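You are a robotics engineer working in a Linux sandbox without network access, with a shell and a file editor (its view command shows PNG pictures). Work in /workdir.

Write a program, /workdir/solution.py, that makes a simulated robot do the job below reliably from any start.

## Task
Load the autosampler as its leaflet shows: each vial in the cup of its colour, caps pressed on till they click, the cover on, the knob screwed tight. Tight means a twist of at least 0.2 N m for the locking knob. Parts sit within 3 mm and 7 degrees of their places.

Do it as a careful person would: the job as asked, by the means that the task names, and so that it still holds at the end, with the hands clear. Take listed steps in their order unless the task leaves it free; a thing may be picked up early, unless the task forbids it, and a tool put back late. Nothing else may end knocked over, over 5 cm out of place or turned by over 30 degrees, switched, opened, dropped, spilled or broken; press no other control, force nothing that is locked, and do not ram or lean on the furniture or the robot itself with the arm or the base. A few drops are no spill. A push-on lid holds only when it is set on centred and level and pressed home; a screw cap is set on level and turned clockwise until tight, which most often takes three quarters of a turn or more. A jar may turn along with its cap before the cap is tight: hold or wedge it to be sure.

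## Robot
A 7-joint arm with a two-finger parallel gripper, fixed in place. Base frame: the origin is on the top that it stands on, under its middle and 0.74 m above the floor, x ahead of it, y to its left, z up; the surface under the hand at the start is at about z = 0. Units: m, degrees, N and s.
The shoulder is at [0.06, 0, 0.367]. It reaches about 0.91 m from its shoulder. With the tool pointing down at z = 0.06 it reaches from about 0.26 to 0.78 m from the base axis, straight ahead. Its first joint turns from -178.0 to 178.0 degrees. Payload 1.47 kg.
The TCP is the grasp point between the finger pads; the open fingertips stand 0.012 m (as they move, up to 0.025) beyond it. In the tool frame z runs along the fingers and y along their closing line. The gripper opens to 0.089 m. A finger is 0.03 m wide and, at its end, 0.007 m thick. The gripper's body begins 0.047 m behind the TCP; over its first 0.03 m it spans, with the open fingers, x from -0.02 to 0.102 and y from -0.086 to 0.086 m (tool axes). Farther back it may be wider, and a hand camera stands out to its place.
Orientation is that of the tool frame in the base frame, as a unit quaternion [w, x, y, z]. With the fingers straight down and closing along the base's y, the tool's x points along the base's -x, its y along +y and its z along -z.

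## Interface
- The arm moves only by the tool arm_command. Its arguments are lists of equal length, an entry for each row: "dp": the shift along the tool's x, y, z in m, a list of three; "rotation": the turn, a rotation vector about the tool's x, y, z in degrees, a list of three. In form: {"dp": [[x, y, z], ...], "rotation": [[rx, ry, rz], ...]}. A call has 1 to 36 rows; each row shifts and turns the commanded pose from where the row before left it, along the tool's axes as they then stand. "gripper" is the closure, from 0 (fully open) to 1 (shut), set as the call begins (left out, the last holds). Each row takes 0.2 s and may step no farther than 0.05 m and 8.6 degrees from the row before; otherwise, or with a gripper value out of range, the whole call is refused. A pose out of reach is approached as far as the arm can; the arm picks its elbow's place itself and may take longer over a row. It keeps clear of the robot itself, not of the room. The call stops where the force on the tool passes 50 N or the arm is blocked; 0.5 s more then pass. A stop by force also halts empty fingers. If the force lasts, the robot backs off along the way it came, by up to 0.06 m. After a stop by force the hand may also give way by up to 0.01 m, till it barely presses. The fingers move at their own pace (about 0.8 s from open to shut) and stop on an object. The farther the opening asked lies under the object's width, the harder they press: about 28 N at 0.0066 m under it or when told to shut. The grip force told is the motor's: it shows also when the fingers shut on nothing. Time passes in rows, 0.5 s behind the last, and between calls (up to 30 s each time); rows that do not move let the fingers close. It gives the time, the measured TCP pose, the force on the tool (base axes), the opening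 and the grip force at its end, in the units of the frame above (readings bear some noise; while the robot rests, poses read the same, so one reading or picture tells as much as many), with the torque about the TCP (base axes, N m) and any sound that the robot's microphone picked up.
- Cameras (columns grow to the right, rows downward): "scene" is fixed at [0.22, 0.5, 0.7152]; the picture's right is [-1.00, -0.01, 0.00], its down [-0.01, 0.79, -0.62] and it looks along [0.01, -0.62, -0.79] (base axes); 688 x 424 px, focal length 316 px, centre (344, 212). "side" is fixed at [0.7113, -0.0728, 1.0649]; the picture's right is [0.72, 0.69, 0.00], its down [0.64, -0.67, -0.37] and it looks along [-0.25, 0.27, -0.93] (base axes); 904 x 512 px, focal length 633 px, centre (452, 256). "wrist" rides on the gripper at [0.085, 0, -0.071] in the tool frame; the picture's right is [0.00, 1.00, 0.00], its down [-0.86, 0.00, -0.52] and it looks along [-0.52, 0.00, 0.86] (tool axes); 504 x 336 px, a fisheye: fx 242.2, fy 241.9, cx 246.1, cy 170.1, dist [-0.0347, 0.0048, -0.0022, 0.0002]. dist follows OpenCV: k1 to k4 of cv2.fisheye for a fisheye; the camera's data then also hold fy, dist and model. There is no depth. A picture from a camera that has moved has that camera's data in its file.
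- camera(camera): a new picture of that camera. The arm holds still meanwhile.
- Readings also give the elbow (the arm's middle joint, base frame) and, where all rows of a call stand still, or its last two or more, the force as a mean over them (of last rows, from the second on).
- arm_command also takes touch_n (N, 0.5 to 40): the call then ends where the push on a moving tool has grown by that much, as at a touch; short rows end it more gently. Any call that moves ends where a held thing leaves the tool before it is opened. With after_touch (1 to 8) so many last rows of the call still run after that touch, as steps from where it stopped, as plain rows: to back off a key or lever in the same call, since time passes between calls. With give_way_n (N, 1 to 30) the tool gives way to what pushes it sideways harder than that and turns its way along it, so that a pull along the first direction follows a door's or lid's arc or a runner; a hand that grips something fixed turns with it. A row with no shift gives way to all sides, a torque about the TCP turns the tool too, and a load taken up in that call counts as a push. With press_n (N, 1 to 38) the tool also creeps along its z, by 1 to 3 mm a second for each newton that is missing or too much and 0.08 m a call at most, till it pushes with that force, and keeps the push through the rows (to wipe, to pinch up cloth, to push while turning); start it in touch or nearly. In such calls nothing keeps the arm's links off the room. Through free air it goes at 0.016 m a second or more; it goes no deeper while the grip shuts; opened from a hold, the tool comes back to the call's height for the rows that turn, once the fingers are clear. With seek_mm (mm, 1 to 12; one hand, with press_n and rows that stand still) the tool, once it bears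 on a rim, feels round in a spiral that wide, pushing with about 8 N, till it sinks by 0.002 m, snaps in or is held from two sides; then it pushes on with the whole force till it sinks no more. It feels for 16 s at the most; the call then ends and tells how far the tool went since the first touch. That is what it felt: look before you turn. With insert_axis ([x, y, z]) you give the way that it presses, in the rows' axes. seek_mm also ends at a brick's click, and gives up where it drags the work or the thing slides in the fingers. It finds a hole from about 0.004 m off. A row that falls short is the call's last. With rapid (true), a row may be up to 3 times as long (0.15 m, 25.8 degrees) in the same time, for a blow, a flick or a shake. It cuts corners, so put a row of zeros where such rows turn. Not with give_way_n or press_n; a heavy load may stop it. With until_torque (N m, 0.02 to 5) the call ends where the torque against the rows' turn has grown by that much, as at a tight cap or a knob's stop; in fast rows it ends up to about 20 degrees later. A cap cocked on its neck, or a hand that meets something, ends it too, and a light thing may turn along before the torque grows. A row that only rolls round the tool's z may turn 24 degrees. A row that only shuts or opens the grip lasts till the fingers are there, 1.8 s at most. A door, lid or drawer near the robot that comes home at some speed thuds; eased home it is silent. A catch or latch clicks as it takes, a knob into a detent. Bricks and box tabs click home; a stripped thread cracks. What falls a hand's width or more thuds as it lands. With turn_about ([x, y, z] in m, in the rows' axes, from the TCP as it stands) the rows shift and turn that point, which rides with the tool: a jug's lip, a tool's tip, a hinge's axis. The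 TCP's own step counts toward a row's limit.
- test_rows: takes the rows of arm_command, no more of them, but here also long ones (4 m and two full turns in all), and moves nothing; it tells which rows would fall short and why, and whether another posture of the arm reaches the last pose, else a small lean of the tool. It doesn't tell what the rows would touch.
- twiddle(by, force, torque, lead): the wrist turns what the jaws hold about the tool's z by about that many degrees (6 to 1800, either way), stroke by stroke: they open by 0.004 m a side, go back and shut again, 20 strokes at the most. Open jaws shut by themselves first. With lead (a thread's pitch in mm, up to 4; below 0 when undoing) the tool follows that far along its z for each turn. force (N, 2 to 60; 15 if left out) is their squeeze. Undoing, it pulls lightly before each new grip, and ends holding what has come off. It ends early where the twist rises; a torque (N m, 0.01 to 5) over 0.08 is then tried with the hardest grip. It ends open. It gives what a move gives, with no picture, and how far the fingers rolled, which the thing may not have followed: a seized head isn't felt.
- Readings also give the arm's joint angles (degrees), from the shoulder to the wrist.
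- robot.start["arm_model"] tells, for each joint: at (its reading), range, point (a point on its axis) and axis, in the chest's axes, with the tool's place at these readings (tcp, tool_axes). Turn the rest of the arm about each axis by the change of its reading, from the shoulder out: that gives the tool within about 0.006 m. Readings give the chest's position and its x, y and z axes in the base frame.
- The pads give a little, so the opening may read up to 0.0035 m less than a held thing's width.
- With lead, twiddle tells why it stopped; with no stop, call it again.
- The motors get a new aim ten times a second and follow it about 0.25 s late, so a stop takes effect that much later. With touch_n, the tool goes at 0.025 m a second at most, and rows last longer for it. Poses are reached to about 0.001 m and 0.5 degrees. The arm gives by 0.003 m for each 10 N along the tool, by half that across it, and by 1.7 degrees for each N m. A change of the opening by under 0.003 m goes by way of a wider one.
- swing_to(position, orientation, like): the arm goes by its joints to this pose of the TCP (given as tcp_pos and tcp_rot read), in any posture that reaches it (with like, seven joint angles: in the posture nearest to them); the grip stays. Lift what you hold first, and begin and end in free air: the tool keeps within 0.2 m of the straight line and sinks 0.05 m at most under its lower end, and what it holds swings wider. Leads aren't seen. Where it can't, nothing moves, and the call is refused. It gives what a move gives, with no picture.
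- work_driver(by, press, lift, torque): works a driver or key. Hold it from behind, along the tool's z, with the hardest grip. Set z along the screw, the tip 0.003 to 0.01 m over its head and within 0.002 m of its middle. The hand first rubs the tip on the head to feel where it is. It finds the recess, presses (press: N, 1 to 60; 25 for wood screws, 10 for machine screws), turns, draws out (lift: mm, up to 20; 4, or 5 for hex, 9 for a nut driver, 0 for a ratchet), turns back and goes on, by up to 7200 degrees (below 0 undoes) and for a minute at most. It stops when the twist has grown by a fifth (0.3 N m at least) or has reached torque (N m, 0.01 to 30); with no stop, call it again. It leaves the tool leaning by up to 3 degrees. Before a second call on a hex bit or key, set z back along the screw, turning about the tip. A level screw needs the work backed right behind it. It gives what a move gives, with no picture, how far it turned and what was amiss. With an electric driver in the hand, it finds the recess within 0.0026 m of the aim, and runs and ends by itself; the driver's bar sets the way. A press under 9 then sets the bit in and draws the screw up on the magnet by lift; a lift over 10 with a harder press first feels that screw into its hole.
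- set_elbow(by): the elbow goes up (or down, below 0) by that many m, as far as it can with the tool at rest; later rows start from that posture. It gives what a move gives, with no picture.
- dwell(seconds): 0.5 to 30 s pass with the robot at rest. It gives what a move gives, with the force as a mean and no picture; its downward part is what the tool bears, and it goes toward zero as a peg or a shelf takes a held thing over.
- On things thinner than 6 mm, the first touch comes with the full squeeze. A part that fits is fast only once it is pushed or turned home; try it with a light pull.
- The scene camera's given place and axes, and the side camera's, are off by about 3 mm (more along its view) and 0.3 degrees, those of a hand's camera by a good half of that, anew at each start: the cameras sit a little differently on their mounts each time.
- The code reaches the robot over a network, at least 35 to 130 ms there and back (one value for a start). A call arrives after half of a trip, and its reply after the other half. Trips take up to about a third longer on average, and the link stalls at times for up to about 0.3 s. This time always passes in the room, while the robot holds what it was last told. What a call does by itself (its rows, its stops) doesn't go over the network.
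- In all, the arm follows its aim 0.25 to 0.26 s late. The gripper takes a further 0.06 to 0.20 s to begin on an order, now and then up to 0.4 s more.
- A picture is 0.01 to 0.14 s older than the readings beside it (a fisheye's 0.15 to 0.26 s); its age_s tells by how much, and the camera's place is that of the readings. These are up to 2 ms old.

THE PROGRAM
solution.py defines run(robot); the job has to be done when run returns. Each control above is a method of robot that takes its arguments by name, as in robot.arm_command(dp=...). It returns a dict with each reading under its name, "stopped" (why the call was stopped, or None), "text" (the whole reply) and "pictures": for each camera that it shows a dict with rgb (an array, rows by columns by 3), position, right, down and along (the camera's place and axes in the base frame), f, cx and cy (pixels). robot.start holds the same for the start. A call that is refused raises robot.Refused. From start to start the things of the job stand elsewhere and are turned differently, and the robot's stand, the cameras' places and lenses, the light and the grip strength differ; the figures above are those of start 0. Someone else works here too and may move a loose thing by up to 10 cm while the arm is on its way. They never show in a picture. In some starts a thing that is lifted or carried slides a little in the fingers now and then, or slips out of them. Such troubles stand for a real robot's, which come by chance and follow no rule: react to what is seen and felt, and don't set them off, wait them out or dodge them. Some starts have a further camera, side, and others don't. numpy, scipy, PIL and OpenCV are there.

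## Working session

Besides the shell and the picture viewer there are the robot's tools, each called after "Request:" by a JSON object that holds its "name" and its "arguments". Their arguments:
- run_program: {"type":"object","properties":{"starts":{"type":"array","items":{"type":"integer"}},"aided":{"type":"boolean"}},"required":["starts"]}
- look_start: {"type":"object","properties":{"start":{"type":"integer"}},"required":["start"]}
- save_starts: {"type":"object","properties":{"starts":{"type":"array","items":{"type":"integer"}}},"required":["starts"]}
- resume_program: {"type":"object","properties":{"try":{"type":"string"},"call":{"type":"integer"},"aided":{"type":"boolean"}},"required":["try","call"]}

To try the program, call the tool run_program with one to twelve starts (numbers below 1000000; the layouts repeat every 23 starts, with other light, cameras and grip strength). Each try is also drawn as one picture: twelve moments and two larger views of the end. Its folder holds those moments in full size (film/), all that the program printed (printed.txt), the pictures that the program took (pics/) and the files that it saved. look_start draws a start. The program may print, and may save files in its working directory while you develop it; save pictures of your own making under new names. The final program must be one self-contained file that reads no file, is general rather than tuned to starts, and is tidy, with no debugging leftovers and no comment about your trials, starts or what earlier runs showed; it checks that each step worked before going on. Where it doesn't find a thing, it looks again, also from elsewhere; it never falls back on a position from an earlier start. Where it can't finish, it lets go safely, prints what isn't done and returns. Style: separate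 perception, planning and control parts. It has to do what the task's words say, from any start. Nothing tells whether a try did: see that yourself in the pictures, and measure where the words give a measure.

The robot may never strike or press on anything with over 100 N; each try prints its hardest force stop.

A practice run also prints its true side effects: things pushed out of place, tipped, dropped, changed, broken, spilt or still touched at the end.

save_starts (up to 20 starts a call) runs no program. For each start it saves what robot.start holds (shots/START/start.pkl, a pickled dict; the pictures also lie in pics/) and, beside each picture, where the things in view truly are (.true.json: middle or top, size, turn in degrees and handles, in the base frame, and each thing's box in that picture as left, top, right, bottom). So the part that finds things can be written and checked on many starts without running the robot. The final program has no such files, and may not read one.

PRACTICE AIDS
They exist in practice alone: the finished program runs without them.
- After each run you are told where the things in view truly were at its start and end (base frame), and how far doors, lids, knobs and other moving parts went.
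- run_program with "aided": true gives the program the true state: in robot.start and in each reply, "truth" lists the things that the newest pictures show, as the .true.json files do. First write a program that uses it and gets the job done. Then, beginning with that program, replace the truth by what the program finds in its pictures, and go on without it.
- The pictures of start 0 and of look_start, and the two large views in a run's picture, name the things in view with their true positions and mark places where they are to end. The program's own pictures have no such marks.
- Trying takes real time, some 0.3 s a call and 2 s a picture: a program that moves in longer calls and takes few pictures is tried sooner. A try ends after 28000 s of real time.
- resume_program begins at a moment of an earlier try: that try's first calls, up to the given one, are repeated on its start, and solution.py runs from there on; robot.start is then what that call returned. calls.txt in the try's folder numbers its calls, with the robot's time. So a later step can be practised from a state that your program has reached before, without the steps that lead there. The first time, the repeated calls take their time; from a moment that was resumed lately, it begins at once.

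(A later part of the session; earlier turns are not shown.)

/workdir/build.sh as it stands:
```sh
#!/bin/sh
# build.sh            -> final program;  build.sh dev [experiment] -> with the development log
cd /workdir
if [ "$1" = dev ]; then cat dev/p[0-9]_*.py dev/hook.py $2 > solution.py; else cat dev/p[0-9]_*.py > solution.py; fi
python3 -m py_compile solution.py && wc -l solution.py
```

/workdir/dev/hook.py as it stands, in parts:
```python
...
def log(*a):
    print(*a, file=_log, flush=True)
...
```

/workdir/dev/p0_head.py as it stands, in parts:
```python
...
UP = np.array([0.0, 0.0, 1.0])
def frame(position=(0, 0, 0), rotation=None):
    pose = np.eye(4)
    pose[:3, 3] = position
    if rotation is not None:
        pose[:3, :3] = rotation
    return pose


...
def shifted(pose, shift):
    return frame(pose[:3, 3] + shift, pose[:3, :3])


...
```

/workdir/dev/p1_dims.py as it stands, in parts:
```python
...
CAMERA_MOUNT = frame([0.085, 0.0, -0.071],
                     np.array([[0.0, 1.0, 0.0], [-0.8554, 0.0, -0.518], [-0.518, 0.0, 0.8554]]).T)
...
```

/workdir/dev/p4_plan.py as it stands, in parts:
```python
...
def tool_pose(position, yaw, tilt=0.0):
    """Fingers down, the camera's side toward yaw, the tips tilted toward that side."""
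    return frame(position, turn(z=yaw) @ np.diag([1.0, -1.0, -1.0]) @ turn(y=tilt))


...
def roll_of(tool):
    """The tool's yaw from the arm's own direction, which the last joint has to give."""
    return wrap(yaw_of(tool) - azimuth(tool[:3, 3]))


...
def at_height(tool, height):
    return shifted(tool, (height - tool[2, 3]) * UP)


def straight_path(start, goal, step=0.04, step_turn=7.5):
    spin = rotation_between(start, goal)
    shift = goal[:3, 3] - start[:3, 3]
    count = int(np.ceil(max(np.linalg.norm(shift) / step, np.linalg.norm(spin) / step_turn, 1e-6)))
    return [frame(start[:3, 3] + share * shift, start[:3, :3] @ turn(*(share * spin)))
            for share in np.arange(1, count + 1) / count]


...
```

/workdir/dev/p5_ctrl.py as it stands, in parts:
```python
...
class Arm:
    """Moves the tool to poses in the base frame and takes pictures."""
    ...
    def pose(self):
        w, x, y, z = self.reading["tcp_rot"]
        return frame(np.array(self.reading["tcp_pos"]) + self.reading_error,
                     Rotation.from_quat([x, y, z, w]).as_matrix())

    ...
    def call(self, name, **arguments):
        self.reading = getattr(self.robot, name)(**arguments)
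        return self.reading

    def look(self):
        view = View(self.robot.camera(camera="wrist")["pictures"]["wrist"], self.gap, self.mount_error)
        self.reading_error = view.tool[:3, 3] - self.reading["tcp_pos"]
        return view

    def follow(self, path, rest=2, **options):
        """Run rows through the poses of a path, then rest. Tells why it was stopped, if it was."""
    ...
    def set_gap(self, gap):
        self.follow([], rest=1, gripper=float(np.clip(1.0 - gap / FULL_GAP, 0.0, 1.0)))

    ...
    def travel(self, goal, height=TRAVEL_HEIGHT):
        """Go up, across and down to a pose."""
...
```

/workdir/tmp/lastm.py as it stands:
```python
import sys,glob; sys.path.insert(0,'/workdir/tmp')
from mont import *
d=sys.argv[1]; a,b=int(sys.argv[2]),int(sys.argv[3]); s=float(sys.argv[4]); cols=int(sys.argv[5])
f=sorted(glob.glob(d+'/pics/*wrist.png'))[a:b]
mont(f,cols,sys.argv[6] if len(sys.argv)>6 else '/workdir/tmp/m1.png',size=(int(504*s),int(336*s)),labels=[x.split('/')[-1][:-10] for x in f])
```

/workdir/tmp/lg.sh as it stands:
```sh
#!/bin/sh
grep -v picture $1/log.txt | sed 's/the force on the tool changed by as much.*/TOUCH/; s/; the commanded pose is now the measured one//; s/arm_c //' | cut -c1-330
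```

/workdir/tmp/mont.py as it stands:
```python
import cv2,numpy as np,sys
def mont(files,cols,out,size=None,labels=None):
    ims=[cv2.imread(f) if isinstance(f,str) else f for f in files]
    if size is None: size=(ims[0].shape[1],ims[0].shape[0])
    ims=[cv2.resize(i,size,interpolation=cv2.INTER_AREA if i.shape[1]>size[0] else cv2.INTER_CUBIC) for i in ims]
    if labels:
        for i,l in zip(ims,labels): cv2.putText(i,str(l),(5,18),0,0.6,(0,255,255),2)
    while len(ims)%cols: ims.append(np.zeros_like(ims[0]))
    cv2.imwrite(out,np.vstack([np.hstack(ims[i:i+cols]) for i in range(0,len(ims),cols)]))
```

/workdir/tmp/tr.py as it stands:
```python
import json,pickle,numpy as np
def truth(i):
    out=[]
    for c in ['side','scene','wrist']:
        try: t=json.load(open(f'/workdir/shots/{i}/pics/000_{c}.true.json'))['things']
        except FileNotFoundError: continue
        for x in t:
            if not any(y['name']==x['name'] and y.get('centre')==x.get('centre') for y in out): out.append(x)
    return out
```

View /workdir/start0/pics/000_side.png

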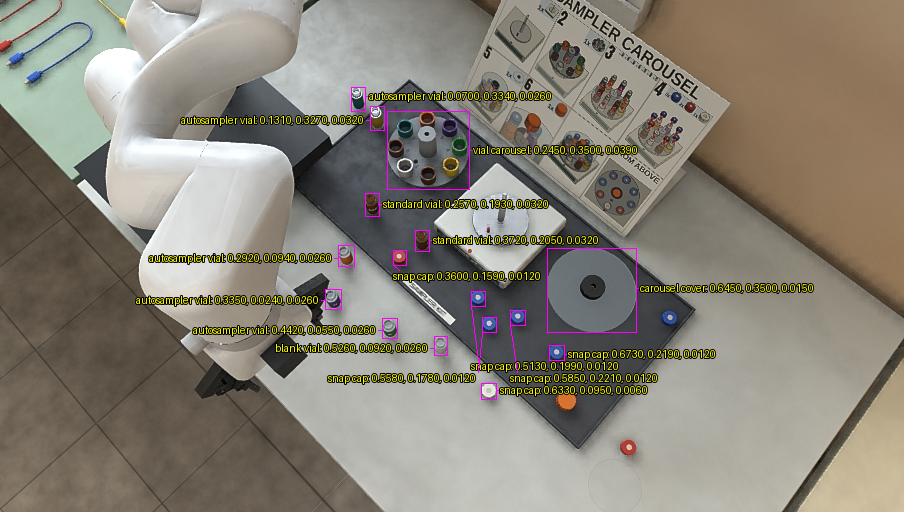

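```bash
cd /workdir; sh tmp/lg.sh runs/013_start0 | tail -22; cat > dev/e9.py <<'E'
def run(robot):
    arm = Arm(robot)
    arm.mount_error = frame(CAMERA_MOUNT[:3,:3].T @ np.array([0.0015, 0.0002, -0.001])); arm.look()
    arm.set_gap(0.04)
    S = np.array([0.4503, 0.3252, arm.pose[2, 3]])
    goal = frame(S, arm.pose[:3, :3])
    arm.follow(straight_path(arm.pose, goal, step=0.001)); arm.look()
    for k in range(3):
        r = arm.call('twiddle', by=1800, torque=0.3, lead=1.25); log(r['text']); arm.look()
        if k == 1: break
    arm.follow(straight_path(arm.pose, at_height(arm.pose, 0.22))); arm.look()
E
sh build.sh dev dev/e9.py
```

```text
  #38 243.0 n3  -> [735.  167.   34.6] r6 t-0.0 F [-0.2, 0.31, -0.14] Tz -0.01 g46.3/0 q3=0 
  #39 244.1 n1 {'gripper': 1.0} -> [734.8 167.1  35. ] r6 t0.1 F [0.01, 0.11, 0.07] Tz 0.04 g29.4/28 q3=0 
held [0.0001 0.     0.0288]
  #41 250.6 n29  -> [448.8 325.6 175.5] r135 t0.0 F [0.32, 0.74, -0.85] Tz -0.01 g29.4/28 q3=32 
  #43 251.9 n3  -> [451.3 325.  177.8] r135 t-0.1 F [-0.1, -0.01, -0.12] Tz 0.0 g29.4/28 q3=32 
  #44 253.0 n3  -> [450.3 324.9 177.8] r135 t0.0 F [0.08, -0.01, -0.11] Tz -0.05 g29.4/28 q3=32 
  #45 254.2 n3  -> [451.2 325.8 178.7] r135 t0.0 F [-0.04, 0.01, -0.19] Tz -0.01 g29.4/28 q3=32 
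  #46 255.4 n3  -> [451.2 325.8 178.7] r135 t0.0 F [0.14, -0.14, -0.04] Tz -0.01 g29.4/28 q3=32 
  #47 257.2 n12 {'touch_n': 3} -> [453.2 325.3 167.7] r135 t-0.1 F [1.6, -1.2, 0.8] Tz -0.01 g29.4/28 q3=31 {'stopped in row 6': "TOUCH
  miss [  2.4753   0.0109 -10.1454]
  #49 259.1 n6 {'press_n': 5, 'until_torque': 0.3} -> [452.2 323.6 167.2] r90 t-0.2 F [-1.8, -6.1, 5.8] Tz 0.03 g29.4/28 q3=23 
  miss [  1.4075  -1.661  -10.5775]
  #50 260.9 n6 {'press_n': 5, 'until_torque': 0.3} -> [450.7 323.3 167.5] r45 t-0.4 F [-4.1, -8.1, 5.1] Tz 0.01 g29.4/28 q3=16 
  miss [ -0.0925  -1.961  -10.2775]
  #51 262.7 n6 {'press_n': 5, 'until_torque': 0.3} -> [448.9 324.  167. ] r0 t-0.7 F [-7.8, -7.4, 5.6] Tz 0.01 g29.4/28 q3=9 
  miss [ -1.8925  -1.261  -10.7775]
  #52 264.4 n6 {'press_n': 5, 'until_torque': 0.3} -> [448.5 325.7 167.1] r-45 t-0.4 F [-5.1, -4.0, 3.0] Tz 0.03 g29.4/28 q3=2 
  miss [ -2.2925   0.439  -10.6775]
  #53 266.2 n6 {'press_n': 5, 'until_torque': 0.3} -> [449.3 327.4 166.8] r-90 t-0.2 F [-5.1, -1.2, 3.2] Tz 0.03 g29.4/28 q3=-4 
  miss [ -1.4925   2.139  -10.9775]
  #54 268.0 n6 {'press_n': 5, 'until_torque': 0.3} -> [450.9 327.6 166.6] r-135 t0.0 F [-2.3, -1.3, 4.9] Tz -0.01 g29.4/28 q3=-11 
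  miss [  0.1075   2.339  -11.1775]
952 solution.py
```

Request:
{"name": "resume_program", "arguments": {"try": "runs/013_start0", "call": 208}}

```text
start 0: the program ran to its end; ended at 392 s after 10 calls; force stops 0; side effects: none; picture: runs/015_start0/film.png
truly, at the start (base frame, m): vial carousel middle [0.245, 0.35, 0.039], turned 0.0 degrees; blank vial middle [0.526, 0.092, 0.026], turned -23.0 degrees; standard vial middle [0.372, 0.205, 0.032], turned -40.0 degrees; autosampler vial middle [0.131, 0.327, 0.032], turned -22.0 degrees; autosampler vial middle [0.442, 0.055, 0.026], turned -131.0 degrees; autosampler vial middle [0.335, 0.024, 0.026], turned 71.0 degrees; autosampler vial middle [0.292, 0.094, 0.026], turned 136.0 degrees; autosampler vial middle [0.07, 0.334, 0.026], turned 125.0 degrees; standard vial middle [0.257, 0.193, 0.032], turned -118.0 degrees; carousel cover middle [0.645, 0.35, 0.015], turned 0.0 degrees; snap cap middle [0.633, 0.095, 0.006], turned 106.0 degrees; snap cap middle [0.36, 0.159, 0.012], turned -79.0 degrees; snap cap middle [0.513, 0.199, 0.012], turned 115.0 degrees; snap cap middle [0.585, 0.221, 0.012], turned -174.0 degrees; snap cap middle [0.673, 0.219, 0.012], turned 100.0 degrees; snap cap middle [0.558, 0.178, 0.012], turned -53.0 degrees
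truly, at the end (base frame, m): vial carousel middle [0.45, 0.325, 0.081], turned 2.0 degrees; blank vial middle [0.526, 0.092, 0.026], turned -23.0 degrees; standard vial middle [0.494, 0.284, 0.082], turned -132.0 degrees; autosampler vial middle [0.131, 0.327, 0.032], turned -22.0 degrees; autosampler vial middle [0.442, 0.055, 0.026], turned -131.0 degrees; autosampler vial middle [0.335, 0.024, 0.026], turned 71.0 degrees; autosampler vial middle [0.292, 0.094, 0.026], turned 136.0 degrees; autosampler vial middle [0.07, 0.334, 0.026], turned 125.0 degrees; standard vial middle [0.257, 0.193, 0.032], turned -118.0 degrees; carousel cover middle [0.45, 0.325, 0.123], turned 6.0 degrees; snap cap middle [0.633, 0.095, 0.006], turned 106.0 degrees; snap cap middle [0.494, 0.284, 0.106], turned -148.0 degrees; snap cap middle [0.513, 0.199, 0.012], turned 115.0 degrees; snap cap middle [0.585, 0.221, 0.012], turned -174.0 degrees; snap cap middle [0.673, 0.219, 0.012], turned 100.0 degrees; snap cap middle [0.558, 0.178, 0.012], turned -53.0 degrees
```

```bash
cd /workdir; cut -c1-900 runs/015_start0/log.txt; cat runs/015_start0/printed.txt | cut -c1-600 | tail; python3 tmp/lastm.py runs/015_start0 0 9 0.8 3
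```

```text
  #1 picture 1
  #2 268.4 arm_c n1 {'gripper': 0.551} -> [450.5 325.6 174.6] r-135 t0.4 F [0.55, 0.76, 0.81] Tz 0.0 g39.4/0 q3=-9 
  #3 269.5 arm_c n3  -> [450.7 325.6 174.8] r-135 t0.4 F [-0.18, -0.05, 0.2] Tz 0.01 g39.4/0 q3=-9 
  #4 picture 2
  #5 331.0 twidd n0 {'by': 1800, 'torque': 0.3, 'lead': 1.25} -> [451.  325.  171.3] r164 t0.0 F [-0.16, 0.14, -0.13] Tz 0.02 g44.1/0 q3=-45 {'fingers rolled': 960.0, 'strokes': 6}
clock: 331.0
tcp_pos: [0.4504, 0.3247, 0.1716]
tcp_rot: [-0.002, -0.209, 0.978, 0.008]
ft_force: [0.6, -0.4, 0.8]
mean force: [-0.16, 0.14, -0.13]
wrist_torque: [0.02, 0.0, 0.02]
finger_gap: 0.0441
grip_force: 0.1
joint angles: [82.6, 27.4, -45.7, 118.2, 28.9, 45.4, 175.2]
elbow: [0.1173, 0.1597, 0.6103]
chest position: [-0.0, 0.0, 0.3669]
chest axes: [[1.0, 0.0, 0.0], [0.0, 1.0, 0.0], [0.0, 0.0, 1.0]]
fingers rolled: 960.0
strokes: 6
  #6 picture 3
  #7 390.9 twidd n0 {'by': 1800, 'torque': 0.3, 'lead': 1.25} -> [451.4 325.5 169.3] r164 t0.1 F [0.27, -0.07, -0.29] Tz -0.02 g44.1/0 q3=-47 {'fingers rolled': 900.0, 'strokes': 6}
clock: 390.9
tcp_pos: [0.4508, 0.3252, 0.1694]
tcp_rot: [-0.001, -0.202, 0.979, 0.002]
ft_force: [0.7, 0.2, -1.0]
mean force: [0.27, -0.07, -0.29]
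wrist_torque: [0.01, 0.0, -0.02]
finger_gap: 0.0441
grip_force: 0.2
joint angles: [84.0, 28.6, -47.1, 117.8, 29.7, 45.8, 175.7]
elbow: [0.1143, 0.1657, 0.6081]
chest position: [-0.0, 0.0, 0.3669]
chest axes: [[1.0, 0.0, 0.0], [0.0, 1.0, 0.0], [0.0, 0.0, 1.0]]
fingers rolled: 900.0
strokes: 6
  #8 picture 4
  #9 392.4 arm_c n4  -> [450.9 322.9 219.4] r164 t0.0 F [-0.05, 0.26, 0.23] Tz -0.01 g44.1/0 q3=-59 
  #10 picture 5
```

View /workdir/tmp/m1.png

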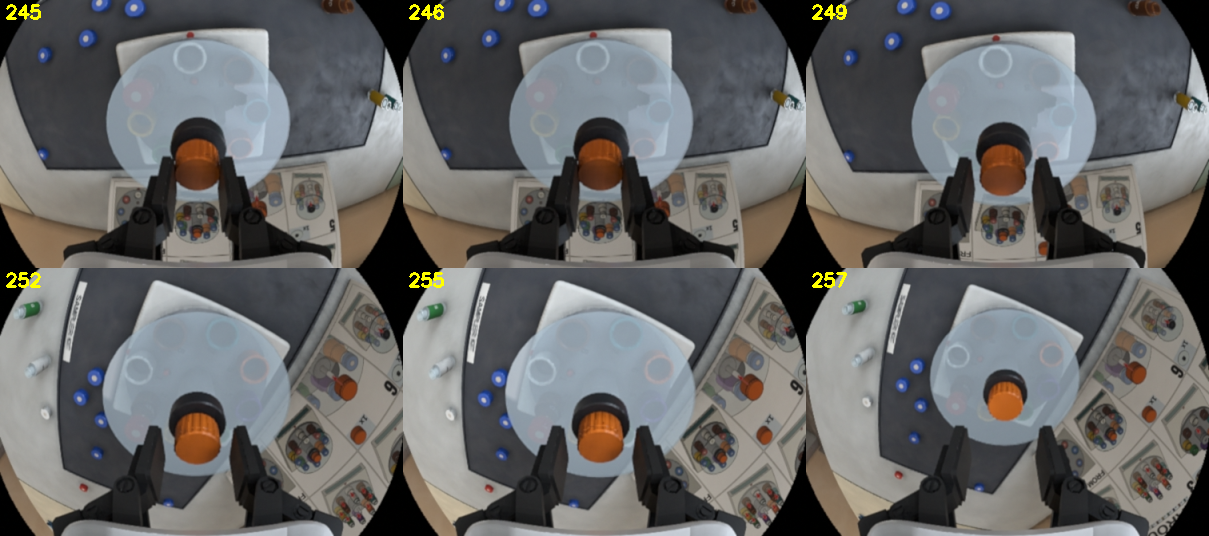

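```bash
cd /workdir; sh tmp/lg.sh runs/012_start0 | grep -A3 -E "press_n" | cut -c1-200 | tail -32; sh tmp/lg.sh runs/013_start0 | grep -A3 -E "seek" | cut -c1-250; tail -12 runs/015_start0/calls.txt; cat > dev/e9.py <<'E'
def run(robot):
    arm = Arm(robot)
    arm.mount_error = frame(CAMERA_MOUNT[:3,:3].T @ np.array([0.0015, 0.0002, -0.001])); arm.look()
    goal = tool_pose([0.4508, 0.3252, 0.166], 40)
    arm.travel(shifted(goal, 0.01 * UP), 0.2); arm.follow(straight_path(arm.pose, goal, step=0.002))
    for k in range(4):
        r = arm.call('twiddle', by=1800, torque=0.3, lead=1.25); log(r['text'][-600:]); arm.look()
        if r['stopped'] or r['strokes'] < 5: break
    arm.follow(straight_path(arm.pose, at_height(arm.pose, 0.22))); arm.look()
E
sh build.sh dev dev/e9.py
```

```text
  #47 105.8 n3 {'press_n': 10, 'seek_mm': 5} -> [493.7 282.9 103.7] r-78 t-0.1 F [-2.11, 0.47, 4.68] Tz -0.02 g22.3/28 q3=-10 {'the tool went since the first touch': [-0.0009, 0.0, -0.0179], 'stopped 
  miss [  0.8507  -0.1615 -25.7773]
  #49 107.1 n1 {'gripper': 0.64} -> [493.7 282.9 104.3] r-78 t-0.0 F [-0.26, -0.09, -0.08] Tz 0.01 g31.6/0 q3=-10 
  #50 108.5 n4  -> [491.8 282.1 178.1] r-78 t-0.0 F [-0.56, -0.21, 0.49] Tz 0.0 g31.6/0 q3=-12 
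--
  #99 164.6 n5 {'press_n': 5} -> [492.9 283.8 122.7] r-78 t-0.1 F [-0.74, -0.62, 4.21] Tz 0.0 g23.5/28 q3=-10 
  miss [ -0.2883   0.7122 -15.3408]
  #100 166.1 n5 {'press_n': 10} -> [494.  284.4 121.9] r-78 t-0.1 F [-1.64, -0.94, 8.95] Tz 0.01 g23.5/28 q3=-10 
  miss [  0.8117   1.3122 -16.1408]
  #101 167.7 n5 {'press_n': 15} -> [494.4 284.9 121.7] r-78 t-0.1 F [-3.22, -2.23, 14.43] Tz 0.01 g23.5/28 q3=-10 
  miss [  1.2117   1.8122 -16.3408]
  #102 169.3 n5 {'press_n': 20} -> [494.8 285.1 121.5] r-78 t-0.1 F [-4.56, -2.77, 18.94] Tz 0.03 g23.5/28 q3=-10 
  miss [  1.6117   2.0122 -16.5408]
  #103 170.9 n5 {'press_n': 25} -> [495.2 285.  119.9] r-78 t-0.1 F [-6.06, -4.05, 23.21] Tz 0.04 g23.5/28 q3=-10 
  miss [  2.0117   1.9122 -18.1408]
  #104 172.4 n5 {'press_n': 30} -> [495.4 284.6 113.3] r-78 t-0.1 F [-6.93, -4.7, 26.38] Tz -0.03 g22.9/27 q3=-10 
  miss [  2.2117   1.5122 -24.7408]
  #106 174.4 n1 {'gripper': 0.64} -> [494.9 284.6 113.7] r-78 t-0.1 F [0.03, -0.23, 0.1] Tz 0.02 g32.2/0 q3=-10 
  #107 175.8 n4  -> [492.5 283.  167.4] r-78 t-0.0 F [-0.04, -0.4, -0.09] Tz 0.03 g32.2/0 q3=-11 
  #26 226.8 n3 {'press_n': 10, 'seek_mm': 4} -> [450.6 325.9 145.2] r-11 t0.6 F [-0.34, 0.04, 6.94] Tz -0.02 g38.9/28 q3=4 {'the tool went since the first touch': [-0.0006, 0.001, -0.0002]}
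  miss [  0.0307   0.6322 -35.3298]
  #28 228.4 n1 {'gripper': 0.416} -> [451.1 325.7 145.1] r-11 t0.5 F [0.29, 0.12, 0.3] Tz -0.03 g52.6/0 q3=4 
  #29 229.8 n4  -> [440.4 329.7 216.6] r-11 t0.1 F [-0.27, -0.25, 0.27] Tz 0.04 g52.6/0 q3=6 
207 267.2 s arm_command
208 267.3 s camera
209 267.4 s camera
210 268.4 s arm_command
211 269.5 s arm_command
212 269.6 s camera
213 331.0 s twiddle
214 331.1 s camera
215 390.9 s twiddle
216 391.0 s camera
217 392.4 s arm_command
218 392.5 s camera
950 solution.py
```

Request:
{"name": "resume_program", "arguments": {"try": "runs/015_start0", "call": 218}}

```text
start 0: the program ran to its end; ended at 419 s after 9 calls; force stops 0; side effects: none; picture: runs/016_start0/film.png
truly, at the start (base frame, m): vial carousel middle [0.245, 0.35, 0.039], turned 0.0 degrees; blank vial middle [0.526, 0.092, 0.026], turned -23.0 degrees; standard vial middle [0.372, 0.205, 0.032], turned -40.0 degrees; autosampler vial middle [0.131, 0.327, 0.032], turned -22.0 degrees; autosampler vial middle [0.442, 0.055, 0.026], turned -131.0 degrees; autosampler vial middle [0.335, 0.024, 0.026], turned 71.0 degrees; autosampler vial middle [0.292, 0.094, 0.026], turned 136.0 degrees; autosampler vial middle [0.07, 0.334, 0.026], turned 125.0 degrees; standard vial middle [0.257, 0.193, 0.032], turned -118.0 degrees; carousel cover middle [0.645, 0.35, 0.015], turned 0.0 degrees; snap cap middle [0.633, 0.095, 0.006], turned 106.0 degrees; snap cap middle [0.36, 0.159, 0.012], turned -79.0 degrees; snap cap middle [0.513, 0.199, 0.012], turned 115.0 degrees; snap cap middle [0.585, 0.221, 0.012], turned -174.0 degrees; snap cap middle [0.673, 0.219, 0.012], turned 100.0 degrees; snap cap middle [0.558, 0.178, 0.012], turned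 -53.0 degrees
truly, at the end (base frame, m): vial carousel middle [0.45, 0.325, 0.081], turned 2.0 degrees; blank vial middle [0.526, 0.092, 0.026], turned -23.0 degrees; standard vial middle [0.494, 0.284, 0.082], turned -132.0 degrees; autosampler vial middle [0.131, 0.327, 0.032], turned -22.0 degrees; autosampler vial middle [0.442, 0.055, 0.026], turned -131.0 degrees; autosampler vial middle [0.335, 0.024, 0.026], turned 71.0 degrees; autosampler vial middle [0.292, 0.094, 0.026], turned 136.0 degrees; autosampler vial middle [0.07, 0.334, 0.026], turned 125.0 degrees; standard vial middle [0.257, 0.193, 0.032], turned -118.0 degrees; carousel cover middle [0.45, 0.325, 0.123], turned 6.0 degrees; snap cap middle [0.633, 0.095, 0.006], turned 106.0 degrees; snap cap middle [0.494, 0.284, 0.106], turned -148.0 degrees; snap cap middle [0.513, 0.199, 0.012], turned 115.0 degrees; snap cap middle [0.585, 0.221, 0.012], turned -174.0 degrees; snap cap middle [0.673, 0.219, 0.012], turned 100.0 degrees; snap cap middle [0.558, 0.178, 0.012], turned -53.0 degrees
```

```bash
cd /workdir; cut -c1-500 runs/016_start0/log.txt | grep -v -E "^(chest|elbow|tcp_|ft_|joint an|grip_|finger_)"; python3 tmp/lastm.py runs/016_start0 0 9 0.8 3
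```

```text
  #1 picture 1
  #2 393.6 arm_c n2  -> [451.7 323.9 280.8] r164 t-0.1 F [0.0, 0.1, 0.3] Tz 0.01 g44.1/0 q3=-72 
  #3 397.8 swing n0  -> [451.  325.2 280.3] r0 t-0.1 F [-0.2, -0.4, 0.1] Tz -0.01 g44.1/0 q3=-1 
  #4 399.3 arm_c n5  -> [454.  326.6 178. ] r0 t-0.1 F [0.37, 0.03, -0.33] Tz -0.01 g44.1/0 q3=-1 
  #5 401.7 arm_c n9  -> [447.2 323.9 164.3] r0 t0.3 F [-0.17, 0.03, 0.16] Tz 0.01 g44.1/0 q3=-1 
  #6 417.3 twidd n0 {'by': 1800, 'torque': 0.3, 'lead': 1.25} -> [450.9 325.1 164.4] r-47 t0.0 F [0.28, 0.07, 0.02] Tz -0.02 g45.1/0 q3=-5 {'fingers rolled': 88.0, 'strokes': 3}
clock: 417.3
mean force: [0.28, 0.07, 0.02]
wrist_torque: [-0.02, -0.05, -0.02]
fingers rolled: 88.0
strokes: 3
stopped: the twist at the wrist rose to the torque asked for
  #7 picture 2
  #8 419.0 arm_c n4  -> [452.3 323.  220.7] r-46 t0.0 F [-0.42, 0.04, 0.15] Tz 0.01 g45.1/0 q3=-6 
  #9 picture 3
```

View /workdir/tmp/m1.png

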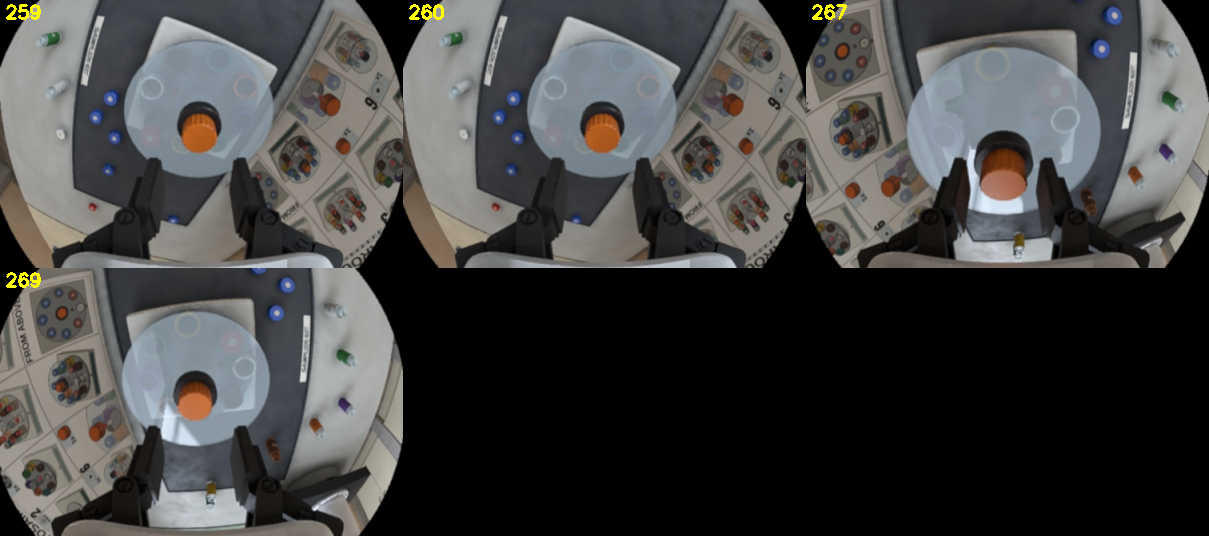

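```bash
cd /workdir; tail -4 runs/016_start0/calls.txt; cat > dev/e9.py <<'E'
def run(robot):
    arm = Arm(robot)
    arm.set_gap(0.0)
    for k in range(14):
        arm.call('arm_command', dp=[[0, 0, 0]] * 4, rotation=[[0, 0, 2.0]] * 2 + [[0, 0, 0]] * 2); log(arm.reading['wrist_torque'], roll_of(arm.pose))
    arm.set_gap(0.045)
    arm.follow(straight_path(arm.pose, at_height(arm.pose, 0.22))); arm.look()
E
sh build.sh dev dev/e9.py
```

```text
224 417.3 s twiddle
225 417.6 s camera
226 419.0 s arm_command
227 419.1 s camera
948 solution.py
```

Request:
{"name": "resume_program", "arguments": {"try": "runs/016_start0", "call": 225}}

```text
start 0: the program ran to its end; ended at 441 s after 18 calls; force stops 0; side effects: none; picture: runs/017_start0/film.png
truly, at the start (base frame, m): vial carousel middle [0.245, 0.35, 0.039], turned 0.0 degrees; blank vial middle [0.526, 0.092, 0.026], turned -23.0 degrees; standard vial middle [0.372, 0.205, 0.032], turned -40.0 degrees; autosampler vial middle [0.131, 0.327, 0.032], turned -22.0 degrees; autosampler vial middle [0.442, 0.055, 0.026], turned -131.0 degrees; autosampler vial middle [0.335, 0.024, 0.026], turned 71.0 degrees; autosampler vial middle [0.292, 0.094, 0.026], turned 136.0 degrees; autosampler vial middle [0.07, 0.334, 0.026], turned 125.0 degrees; standard vial middle [0.257, 0.193, 0.032], turned -118.0 degrees; carousel cover middle [0.645, 0.35, 0.015], turned 0.0 degrees; snap cap middle [0.633, 0.095, 0.006], turned 106.0 degrees; snap cap middle [0.36, 0.159, 0.012], turned -79.0 degrees; snap cap middle [0.513, 0.199, 0.012], turned 115.0 degrees; snap cap middle [0.585, 0.221, 0.012], turned -174.0 degrees; snap cap middle [0.673, 0.219, 0.012], turned 100.0 degrees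; snap cap middle [0.558, 0.178, 0.012], turned -53.0 degrees
truly, at the end (base frame, m): vial carousel middle [0.45, 0.325, 0.081], turned 1.0 degrees; blank vial middle [0.526, 0.092, 0.026], turned -23.0 degrees; standard vial middle [0.494, 0.284, 0.082], turned -132.0 degrees; autosampler vial middle [0.131, 0.327, 0.032], turned -22.0 degrees; autosampler vial middle [0.442, 0.055, 0.026], turned -131.0 degrees; autosampler vial middle [0.335, 0.024, 0.026], turned 71.0 degrees; autosampler vial middle [0.292, 0.094, 0.026], turned 136.0 degrees; autosampler vial middle [0.07, 0.334, 0.026], turned 125.0 degrees; standard vial middle [0.257, 0.193, 0.032], turned -118.0 degrees; carousel cover middle [0.45, 0.325, 0.123], turned 6.0 degrees; snap cap middle [0.633, 0.095, 0.006], turned 106.0 degrees; snap cap middle [0.494, 0.284, 0.106], turned -148.0 degrees; snap cap middle [0.513, 0.199, 0.012], turned 115.0 degrees; snap cap middle [0.585, 0.221, 0.012], turned -174.0 degrees; snap cap middle [0.673, 0.219, 0.012], turned 100.0 degrees; snap cap middle [0.558, 0.178, 0.012], turned -53.0 degrees
```

```bash
cd /workdir; cut -c1-200 runs/017_start0/log.txt
```

```text
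  #1 419.3 arm_c n1 {'gripper': 1.0} -> [450.7 325.  164.5] r-47 t0.0 F [-0.11, -0.05, 0.31] Tz 0.03 g29.8/28 q3=-5 
  #2 420.6 arm_c n4  -> [450.7 325.  164.5] r-50 t0.0 F [-0.17, 0.13, 0.04] Tz 0.27 g29.8/28 q3=-6 
[-0.07, 0.0, 0.27] -50.4239283465362
  #3 422.0 arm_c n4  -> [451.  324.9 164.5] r-54 t-0.1 F [0.25, 2.1, 0.2] Tz 0.26 g29.8/28 q3=-7 
[0.08, -0.07, 0.26] -54.08850393297877
  #4 423.4 arm_c n4  -> [451.  324.8 164.5] r-58 t-0.1 F [0.22, 0.31, 0.06] Tz 0.26 g29.8/28 q3=-7 
[0.1, -0.03, 0.26] -58.13201161289696
  #5 424.9 arm_c n4  -> [450.6 324.9 164.5] r-62 t-0.0 F [1.99, 1.0, 0.11] Tz 0.17 g29.8/28 q3=-8 
[-0.21, 0.12, 0.17] -62.3510127775217
  #6 426.2 arm_c n4  -> [449.6 325.1 164.3] r-67 t0.1 F [0.85, -0.61, 0.46] Tz 0.16 g29.8/28 q3=-8 
[-0.17, 0.06, 0.16] -66.55371457337341
  #7 427.6 arm_c n4  -> [450.  325.  164.2] r-70 t0.1 F [-0.39, -0.76, 0.83] Tz 0.27 g29.8/28 q3=-9 
[-0.19, 0.11, 0.27] -70.40619084444742
  #8 429.1 arm_c n4  -> [450.7 324.9 164.4] r-74 t0.1 F [-2.32, -1.33, 0.78] Tz 0.34 g29.8/27 q3=-10 
[-0.2, 0.18, 0.34] -74.29735026707974
  #9 430.4 arm_c n4  -> [451.2 324.5 164.4] r-78 t0.1 F [-0.42, -1.85, 0.64] Tz 0.39 g29.8/28 q3=-10 
[-0.01, 0.01, 0.39] -78.10461625214585
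  #10 431.8 arm_c n4  -> [451.1 324.5 164.3] r-82 t-0.1 F [-0.94, -3.28, 0.71] Tz 0.2 g30.1/28 q3=-11 
[0.09, -0.16, 0.2] -82.24311813046555
  #11 433.2 arm_c n4  -> [450.6 324.9 164.2] r-86 t0.0 F [-1.18, -2.75, 0.73] Tz 0.22 g30.1/28 q3=-11 
[0.08, -0.12, 0.22] -86.42171460753883
  #12 434.6 arm_c n4  -> [450.5 325.1 164.2] r-90 t-0.0 F [-1.96, -2.48, 0.82] Tz 0.14 g29.8/28 q3=-12 
[0.1, -0.11, 0.14] -90.34508710118985
  #13 435.9 arm_c n4  -> [450.2 325.2 164.1] r-94 t0.1 F [-2.31, -1.29, -0.01] Tz 0.14 g29.8/28 q3=-13 
[0.08, -0.09, 0.14] -94.47656450698597
  #14 437.3 arm_c n4  -> [450.7 324.6 164.1] r-98 t0.1 F [-1.7, -2.21, -0.01] Tz 0.14 g29.0/28 q3=-13 
[-0.06, 0.11, 0.14] -98.38613838473026
  #15 438.7 arm_c n4  -> [450.3 325.2 164.2] r-103 t0.2 F [-1.12, -1.39, 0.11] Tz 0.12 g29.6/28 q3=-14 
[0.07, -0.27, 0.12] -102.57354095090557
  #16 439.9 arm_c n1 {'gripper': 0.494} -> [450.7 325.4 164.5] r-103 t0.2 F [-0.12, -0.24, -0.13] Tz 0.02 g45.3/0 q3=-14 
  #17 441.3 arm_c n4  -> [451.6 324.9 219.7] r-102 t0.2 F [-0.01, -0.34, 0.16] Tz -0.01 g45.3/0 q3=-15 
  #18 picture 1
```

```bash
cd /workdir; cat tmp/c7.py | head -40; cat tmp/c8.py | head -30; python3 - <<'E'
import sys; sys.path.insert(0,'tmp')
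from tr import truth
for x in truth(6)[:6]: print({k:v for k,v in x.items() if k!='box'})
print(sorted(set(x['name'] for x in truth(6))))
E
```

```text
exec(open('/workdir/dev/devutil.py').read())
from scipy.optimize import least_squares
cv2.setNumThreads(1)
cal=pickle.load(open('tmp/cal.pkl','rb')); R=pickle.load(open('tmp/cand.pkl','rb'))
S=dict(SHAPES); S['drive']=DRIVE
S['housing']=Shape((),(),rectangle(-0.083,0.083,-0.083,0.083,HOUSING_TOP))
S0=dict(S); D=[]
for i in range(23):
    if i in (12,16): continue
    V=load_run(f'data/s{i}'); st,M=cal[i]; C,big=R[i]
    C=[c for c in C if all(level_distance(c[1][:3,3],b[:3,3])>0.085 for b in big)]; K=[]
    for c in C:
        if c[2]>0.55 and c[1][0,3]**2+c[1][1,3]**2>0.2**2 and not any(level_distance(k[1][:3,3],c[1][:3,3])<0.022 for k in K): K.append(c)
    inst=[['drive',st],['carousel',big[0]],['cover',big[1]]]+[[k[0],k[1]] for k in K]
    D.append([V,M,inst])
    for v in V: v.centre=v.centre+float(sys.argv[1])

def ringobs(kind,j,reach):
    obs=[]; s=S[kind]; x,y,r,z=s.rings[j]
    for V,M,inst in D:
        for k,pose in inst:
            if k!=kind: continue
            for v in nearest_views(V,pose[:3,3],4):
                pts,nr,_=outline(Shape((),((x,y,r,z),)),pose,v)
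                if len(pts)<3: continue
                keep=~behind_solids(pts+(0,0,S0[kind].rings[j][3]-z)+unit((pts-(x,y,0))*(1,1,0))*(S0[kind].rings[j][2]-r),apply(inverse(pose),v.eye),S0[kind].solids,-0.0008); pts,nr=pts[keep],nr[keep]
                if len(pts)<3: continue
                px=v.project(apply(pose,pts)); o,w=nearest_edges(v,px,nr,reach); u=unit((pts-(x,y,0))*(1,1,0))
                jr=((v.project(apply(pose,pts+1e-3*u))-px)*nr).sum(1); jz=((v.project(apply(pose,pts+1e-3*UP))-px)*nr).sum(1)
                obs.append(np.c_[jr,jz,o,w])
    O=np.concatenate(obs)
    a=least_squares(lambda a:(O[:,:2]@a-O[:,2])*np.sqrt(O[:,3]),[0,0],loss='cauchy',f_scale=0.3).x
    return a,np.median(abs(O[:,:2]@a-O[:,2])),O[:,3].mean()
for it in range(3):
    Ms=[]
    for d in D:
        V,M,inst=d
        for v in V: v.pose=v.given@M
        U=[Unknown(S[k],p,play(.002,.002,yaw=2)) for k,p in inst if k in('drive','carousel','cap','cover')]
        fit(U,V[:5]+V[5::2],play(.002,.002,.002,.2,.2,.2),reaches=(2,1.5))
exec(open('/workdir/dev/devutil.py').read())
import colorsys
cal=pickle.load(open('tmp/cal.pkl','rb')); R=pickle.load(open('tmp/cand.pkl','rb'))
rows=[]
for i in range(23):
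    V=load_run(f'data/s{i}'); st,M=cal[i]; C,big=R[i]
    for v in V: v.pose=v.given@M
    C=[c for c in C if all(level_distance(c[1][:3,3],b[:3,3])>0.085 for b in big)]; K=[]
    for c in C:
        if c[2]>0.345 and (abs(c[1][0,3])>0.16 or abs(c[1][1,3]-0.04)>0.19) and not any(level_distance(k[1][:3,3],c[1][:3,3])<0.022 for k in K): K.append(c)
    for k in K:
        p=Part(k[0],k[1]); oth=[(SHAPES[o[0]],o[1]) for o in K if o is not k and level_distance(o[1][:3,3],k[1][:3,3])<0.1]
        c=colour_samples(p,V,oth)
        if not len(c): continue
        m=np.median(c,0); h,s,v=colorsys.rgb_to_hsv(*m); neck=0,0,0
        if k[0]=='vial':
            SH=SHAPES['vial']; SHAPES['vial']=replace(SH,skin=((0.0085,0.047,False),(0.007,0.052,True))); neck=np.median(colour_samples(p,V,oth),0); SHAPES['vial']=SH
            neck=colorsys.rgb_to_hsv(*neck)
        rows.append((i,k[0],h*360,s,v,neck[1],neck[2],k[2],m))
pickle.dump(rows,open('tmp/col.pkl','wb'))
im=np.full((900,1500,3),255,np.uint8)
for i,k,h,s,v,ns,nv,sc,m in rows:
    col=tuple(int(x) for x in np.clip(m[::-1]*200,0,220)); x=int(((h+30)%360)*4)+20
    for y in (int(300-s*290),int(600-v*220),int(890-ns*290)):
        if k=='vial': cv2.circle(im,(x,y),3,col,-1)
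        elif k=='cap': cv2.drawMarker(im,(x,y),col,1,7)
        else: cv2.drawMarker(im,(x,y),(0,0,0),4,7)
for h in range(-30,330,30): cv2.putText(im,str(h),((h+30)*4+20,310),0,0.4,(0,0,0))
cv2.imwrite('tmp/m1.png',im)
{'name': 'vial carousel', 'centre': [0.746, 0.18, 0.039], 'size': [0.156, 0.156, 0.066], 'yaw': -135.0, 'tilt': 0, 'foot_top_z': [0.006, 0.072]}
{'name': 'blank vial', 'centre': [0.438, 0.272, 0.026], 'size': [0.022, 0.022, 0.052], 'yaw': -93.0, 'tilt': 0, 'foot_top_z': [0.0, 0.052]}
{'name': 'standard vial', 'centre': [0.527, 0.336, 0.011], 'size': [0.022, 0.022, 0.052], 'yaw': -144.0, 'tilt': 90, 'foot_top_z': [-0.002, 0.024]}
{'name': 'autosampler vial', 'centre': [0.548, 0.189, 0.032], 'size': [0.022, 0.022, 0.052], 'yaw': 141.0, 'tilt': 0, 'foot_top_z': [0.006, 0.058]}
{'name': 'autosampler vial', 'centre': [0.411, 0.011, 0.032], 'size': [0.022, 0.022, 0.052], 'yaw': 150.0, 'tilt': 0, 'foot_top_z': [0.006, 0.058]}
{'name': 'autosampler vial', 'centre': [0.45, 0.326, 0.026], 'size': [0.022, 0.022, 0.052], 'yaw': -132.0, 'tilt': 0, 'foot_top_z': [0.0, 0.052]}
['autosampler vial', 'blank vial', 'carousel cover', 'snap cap', 'standard vial', 'vial carousel']
```

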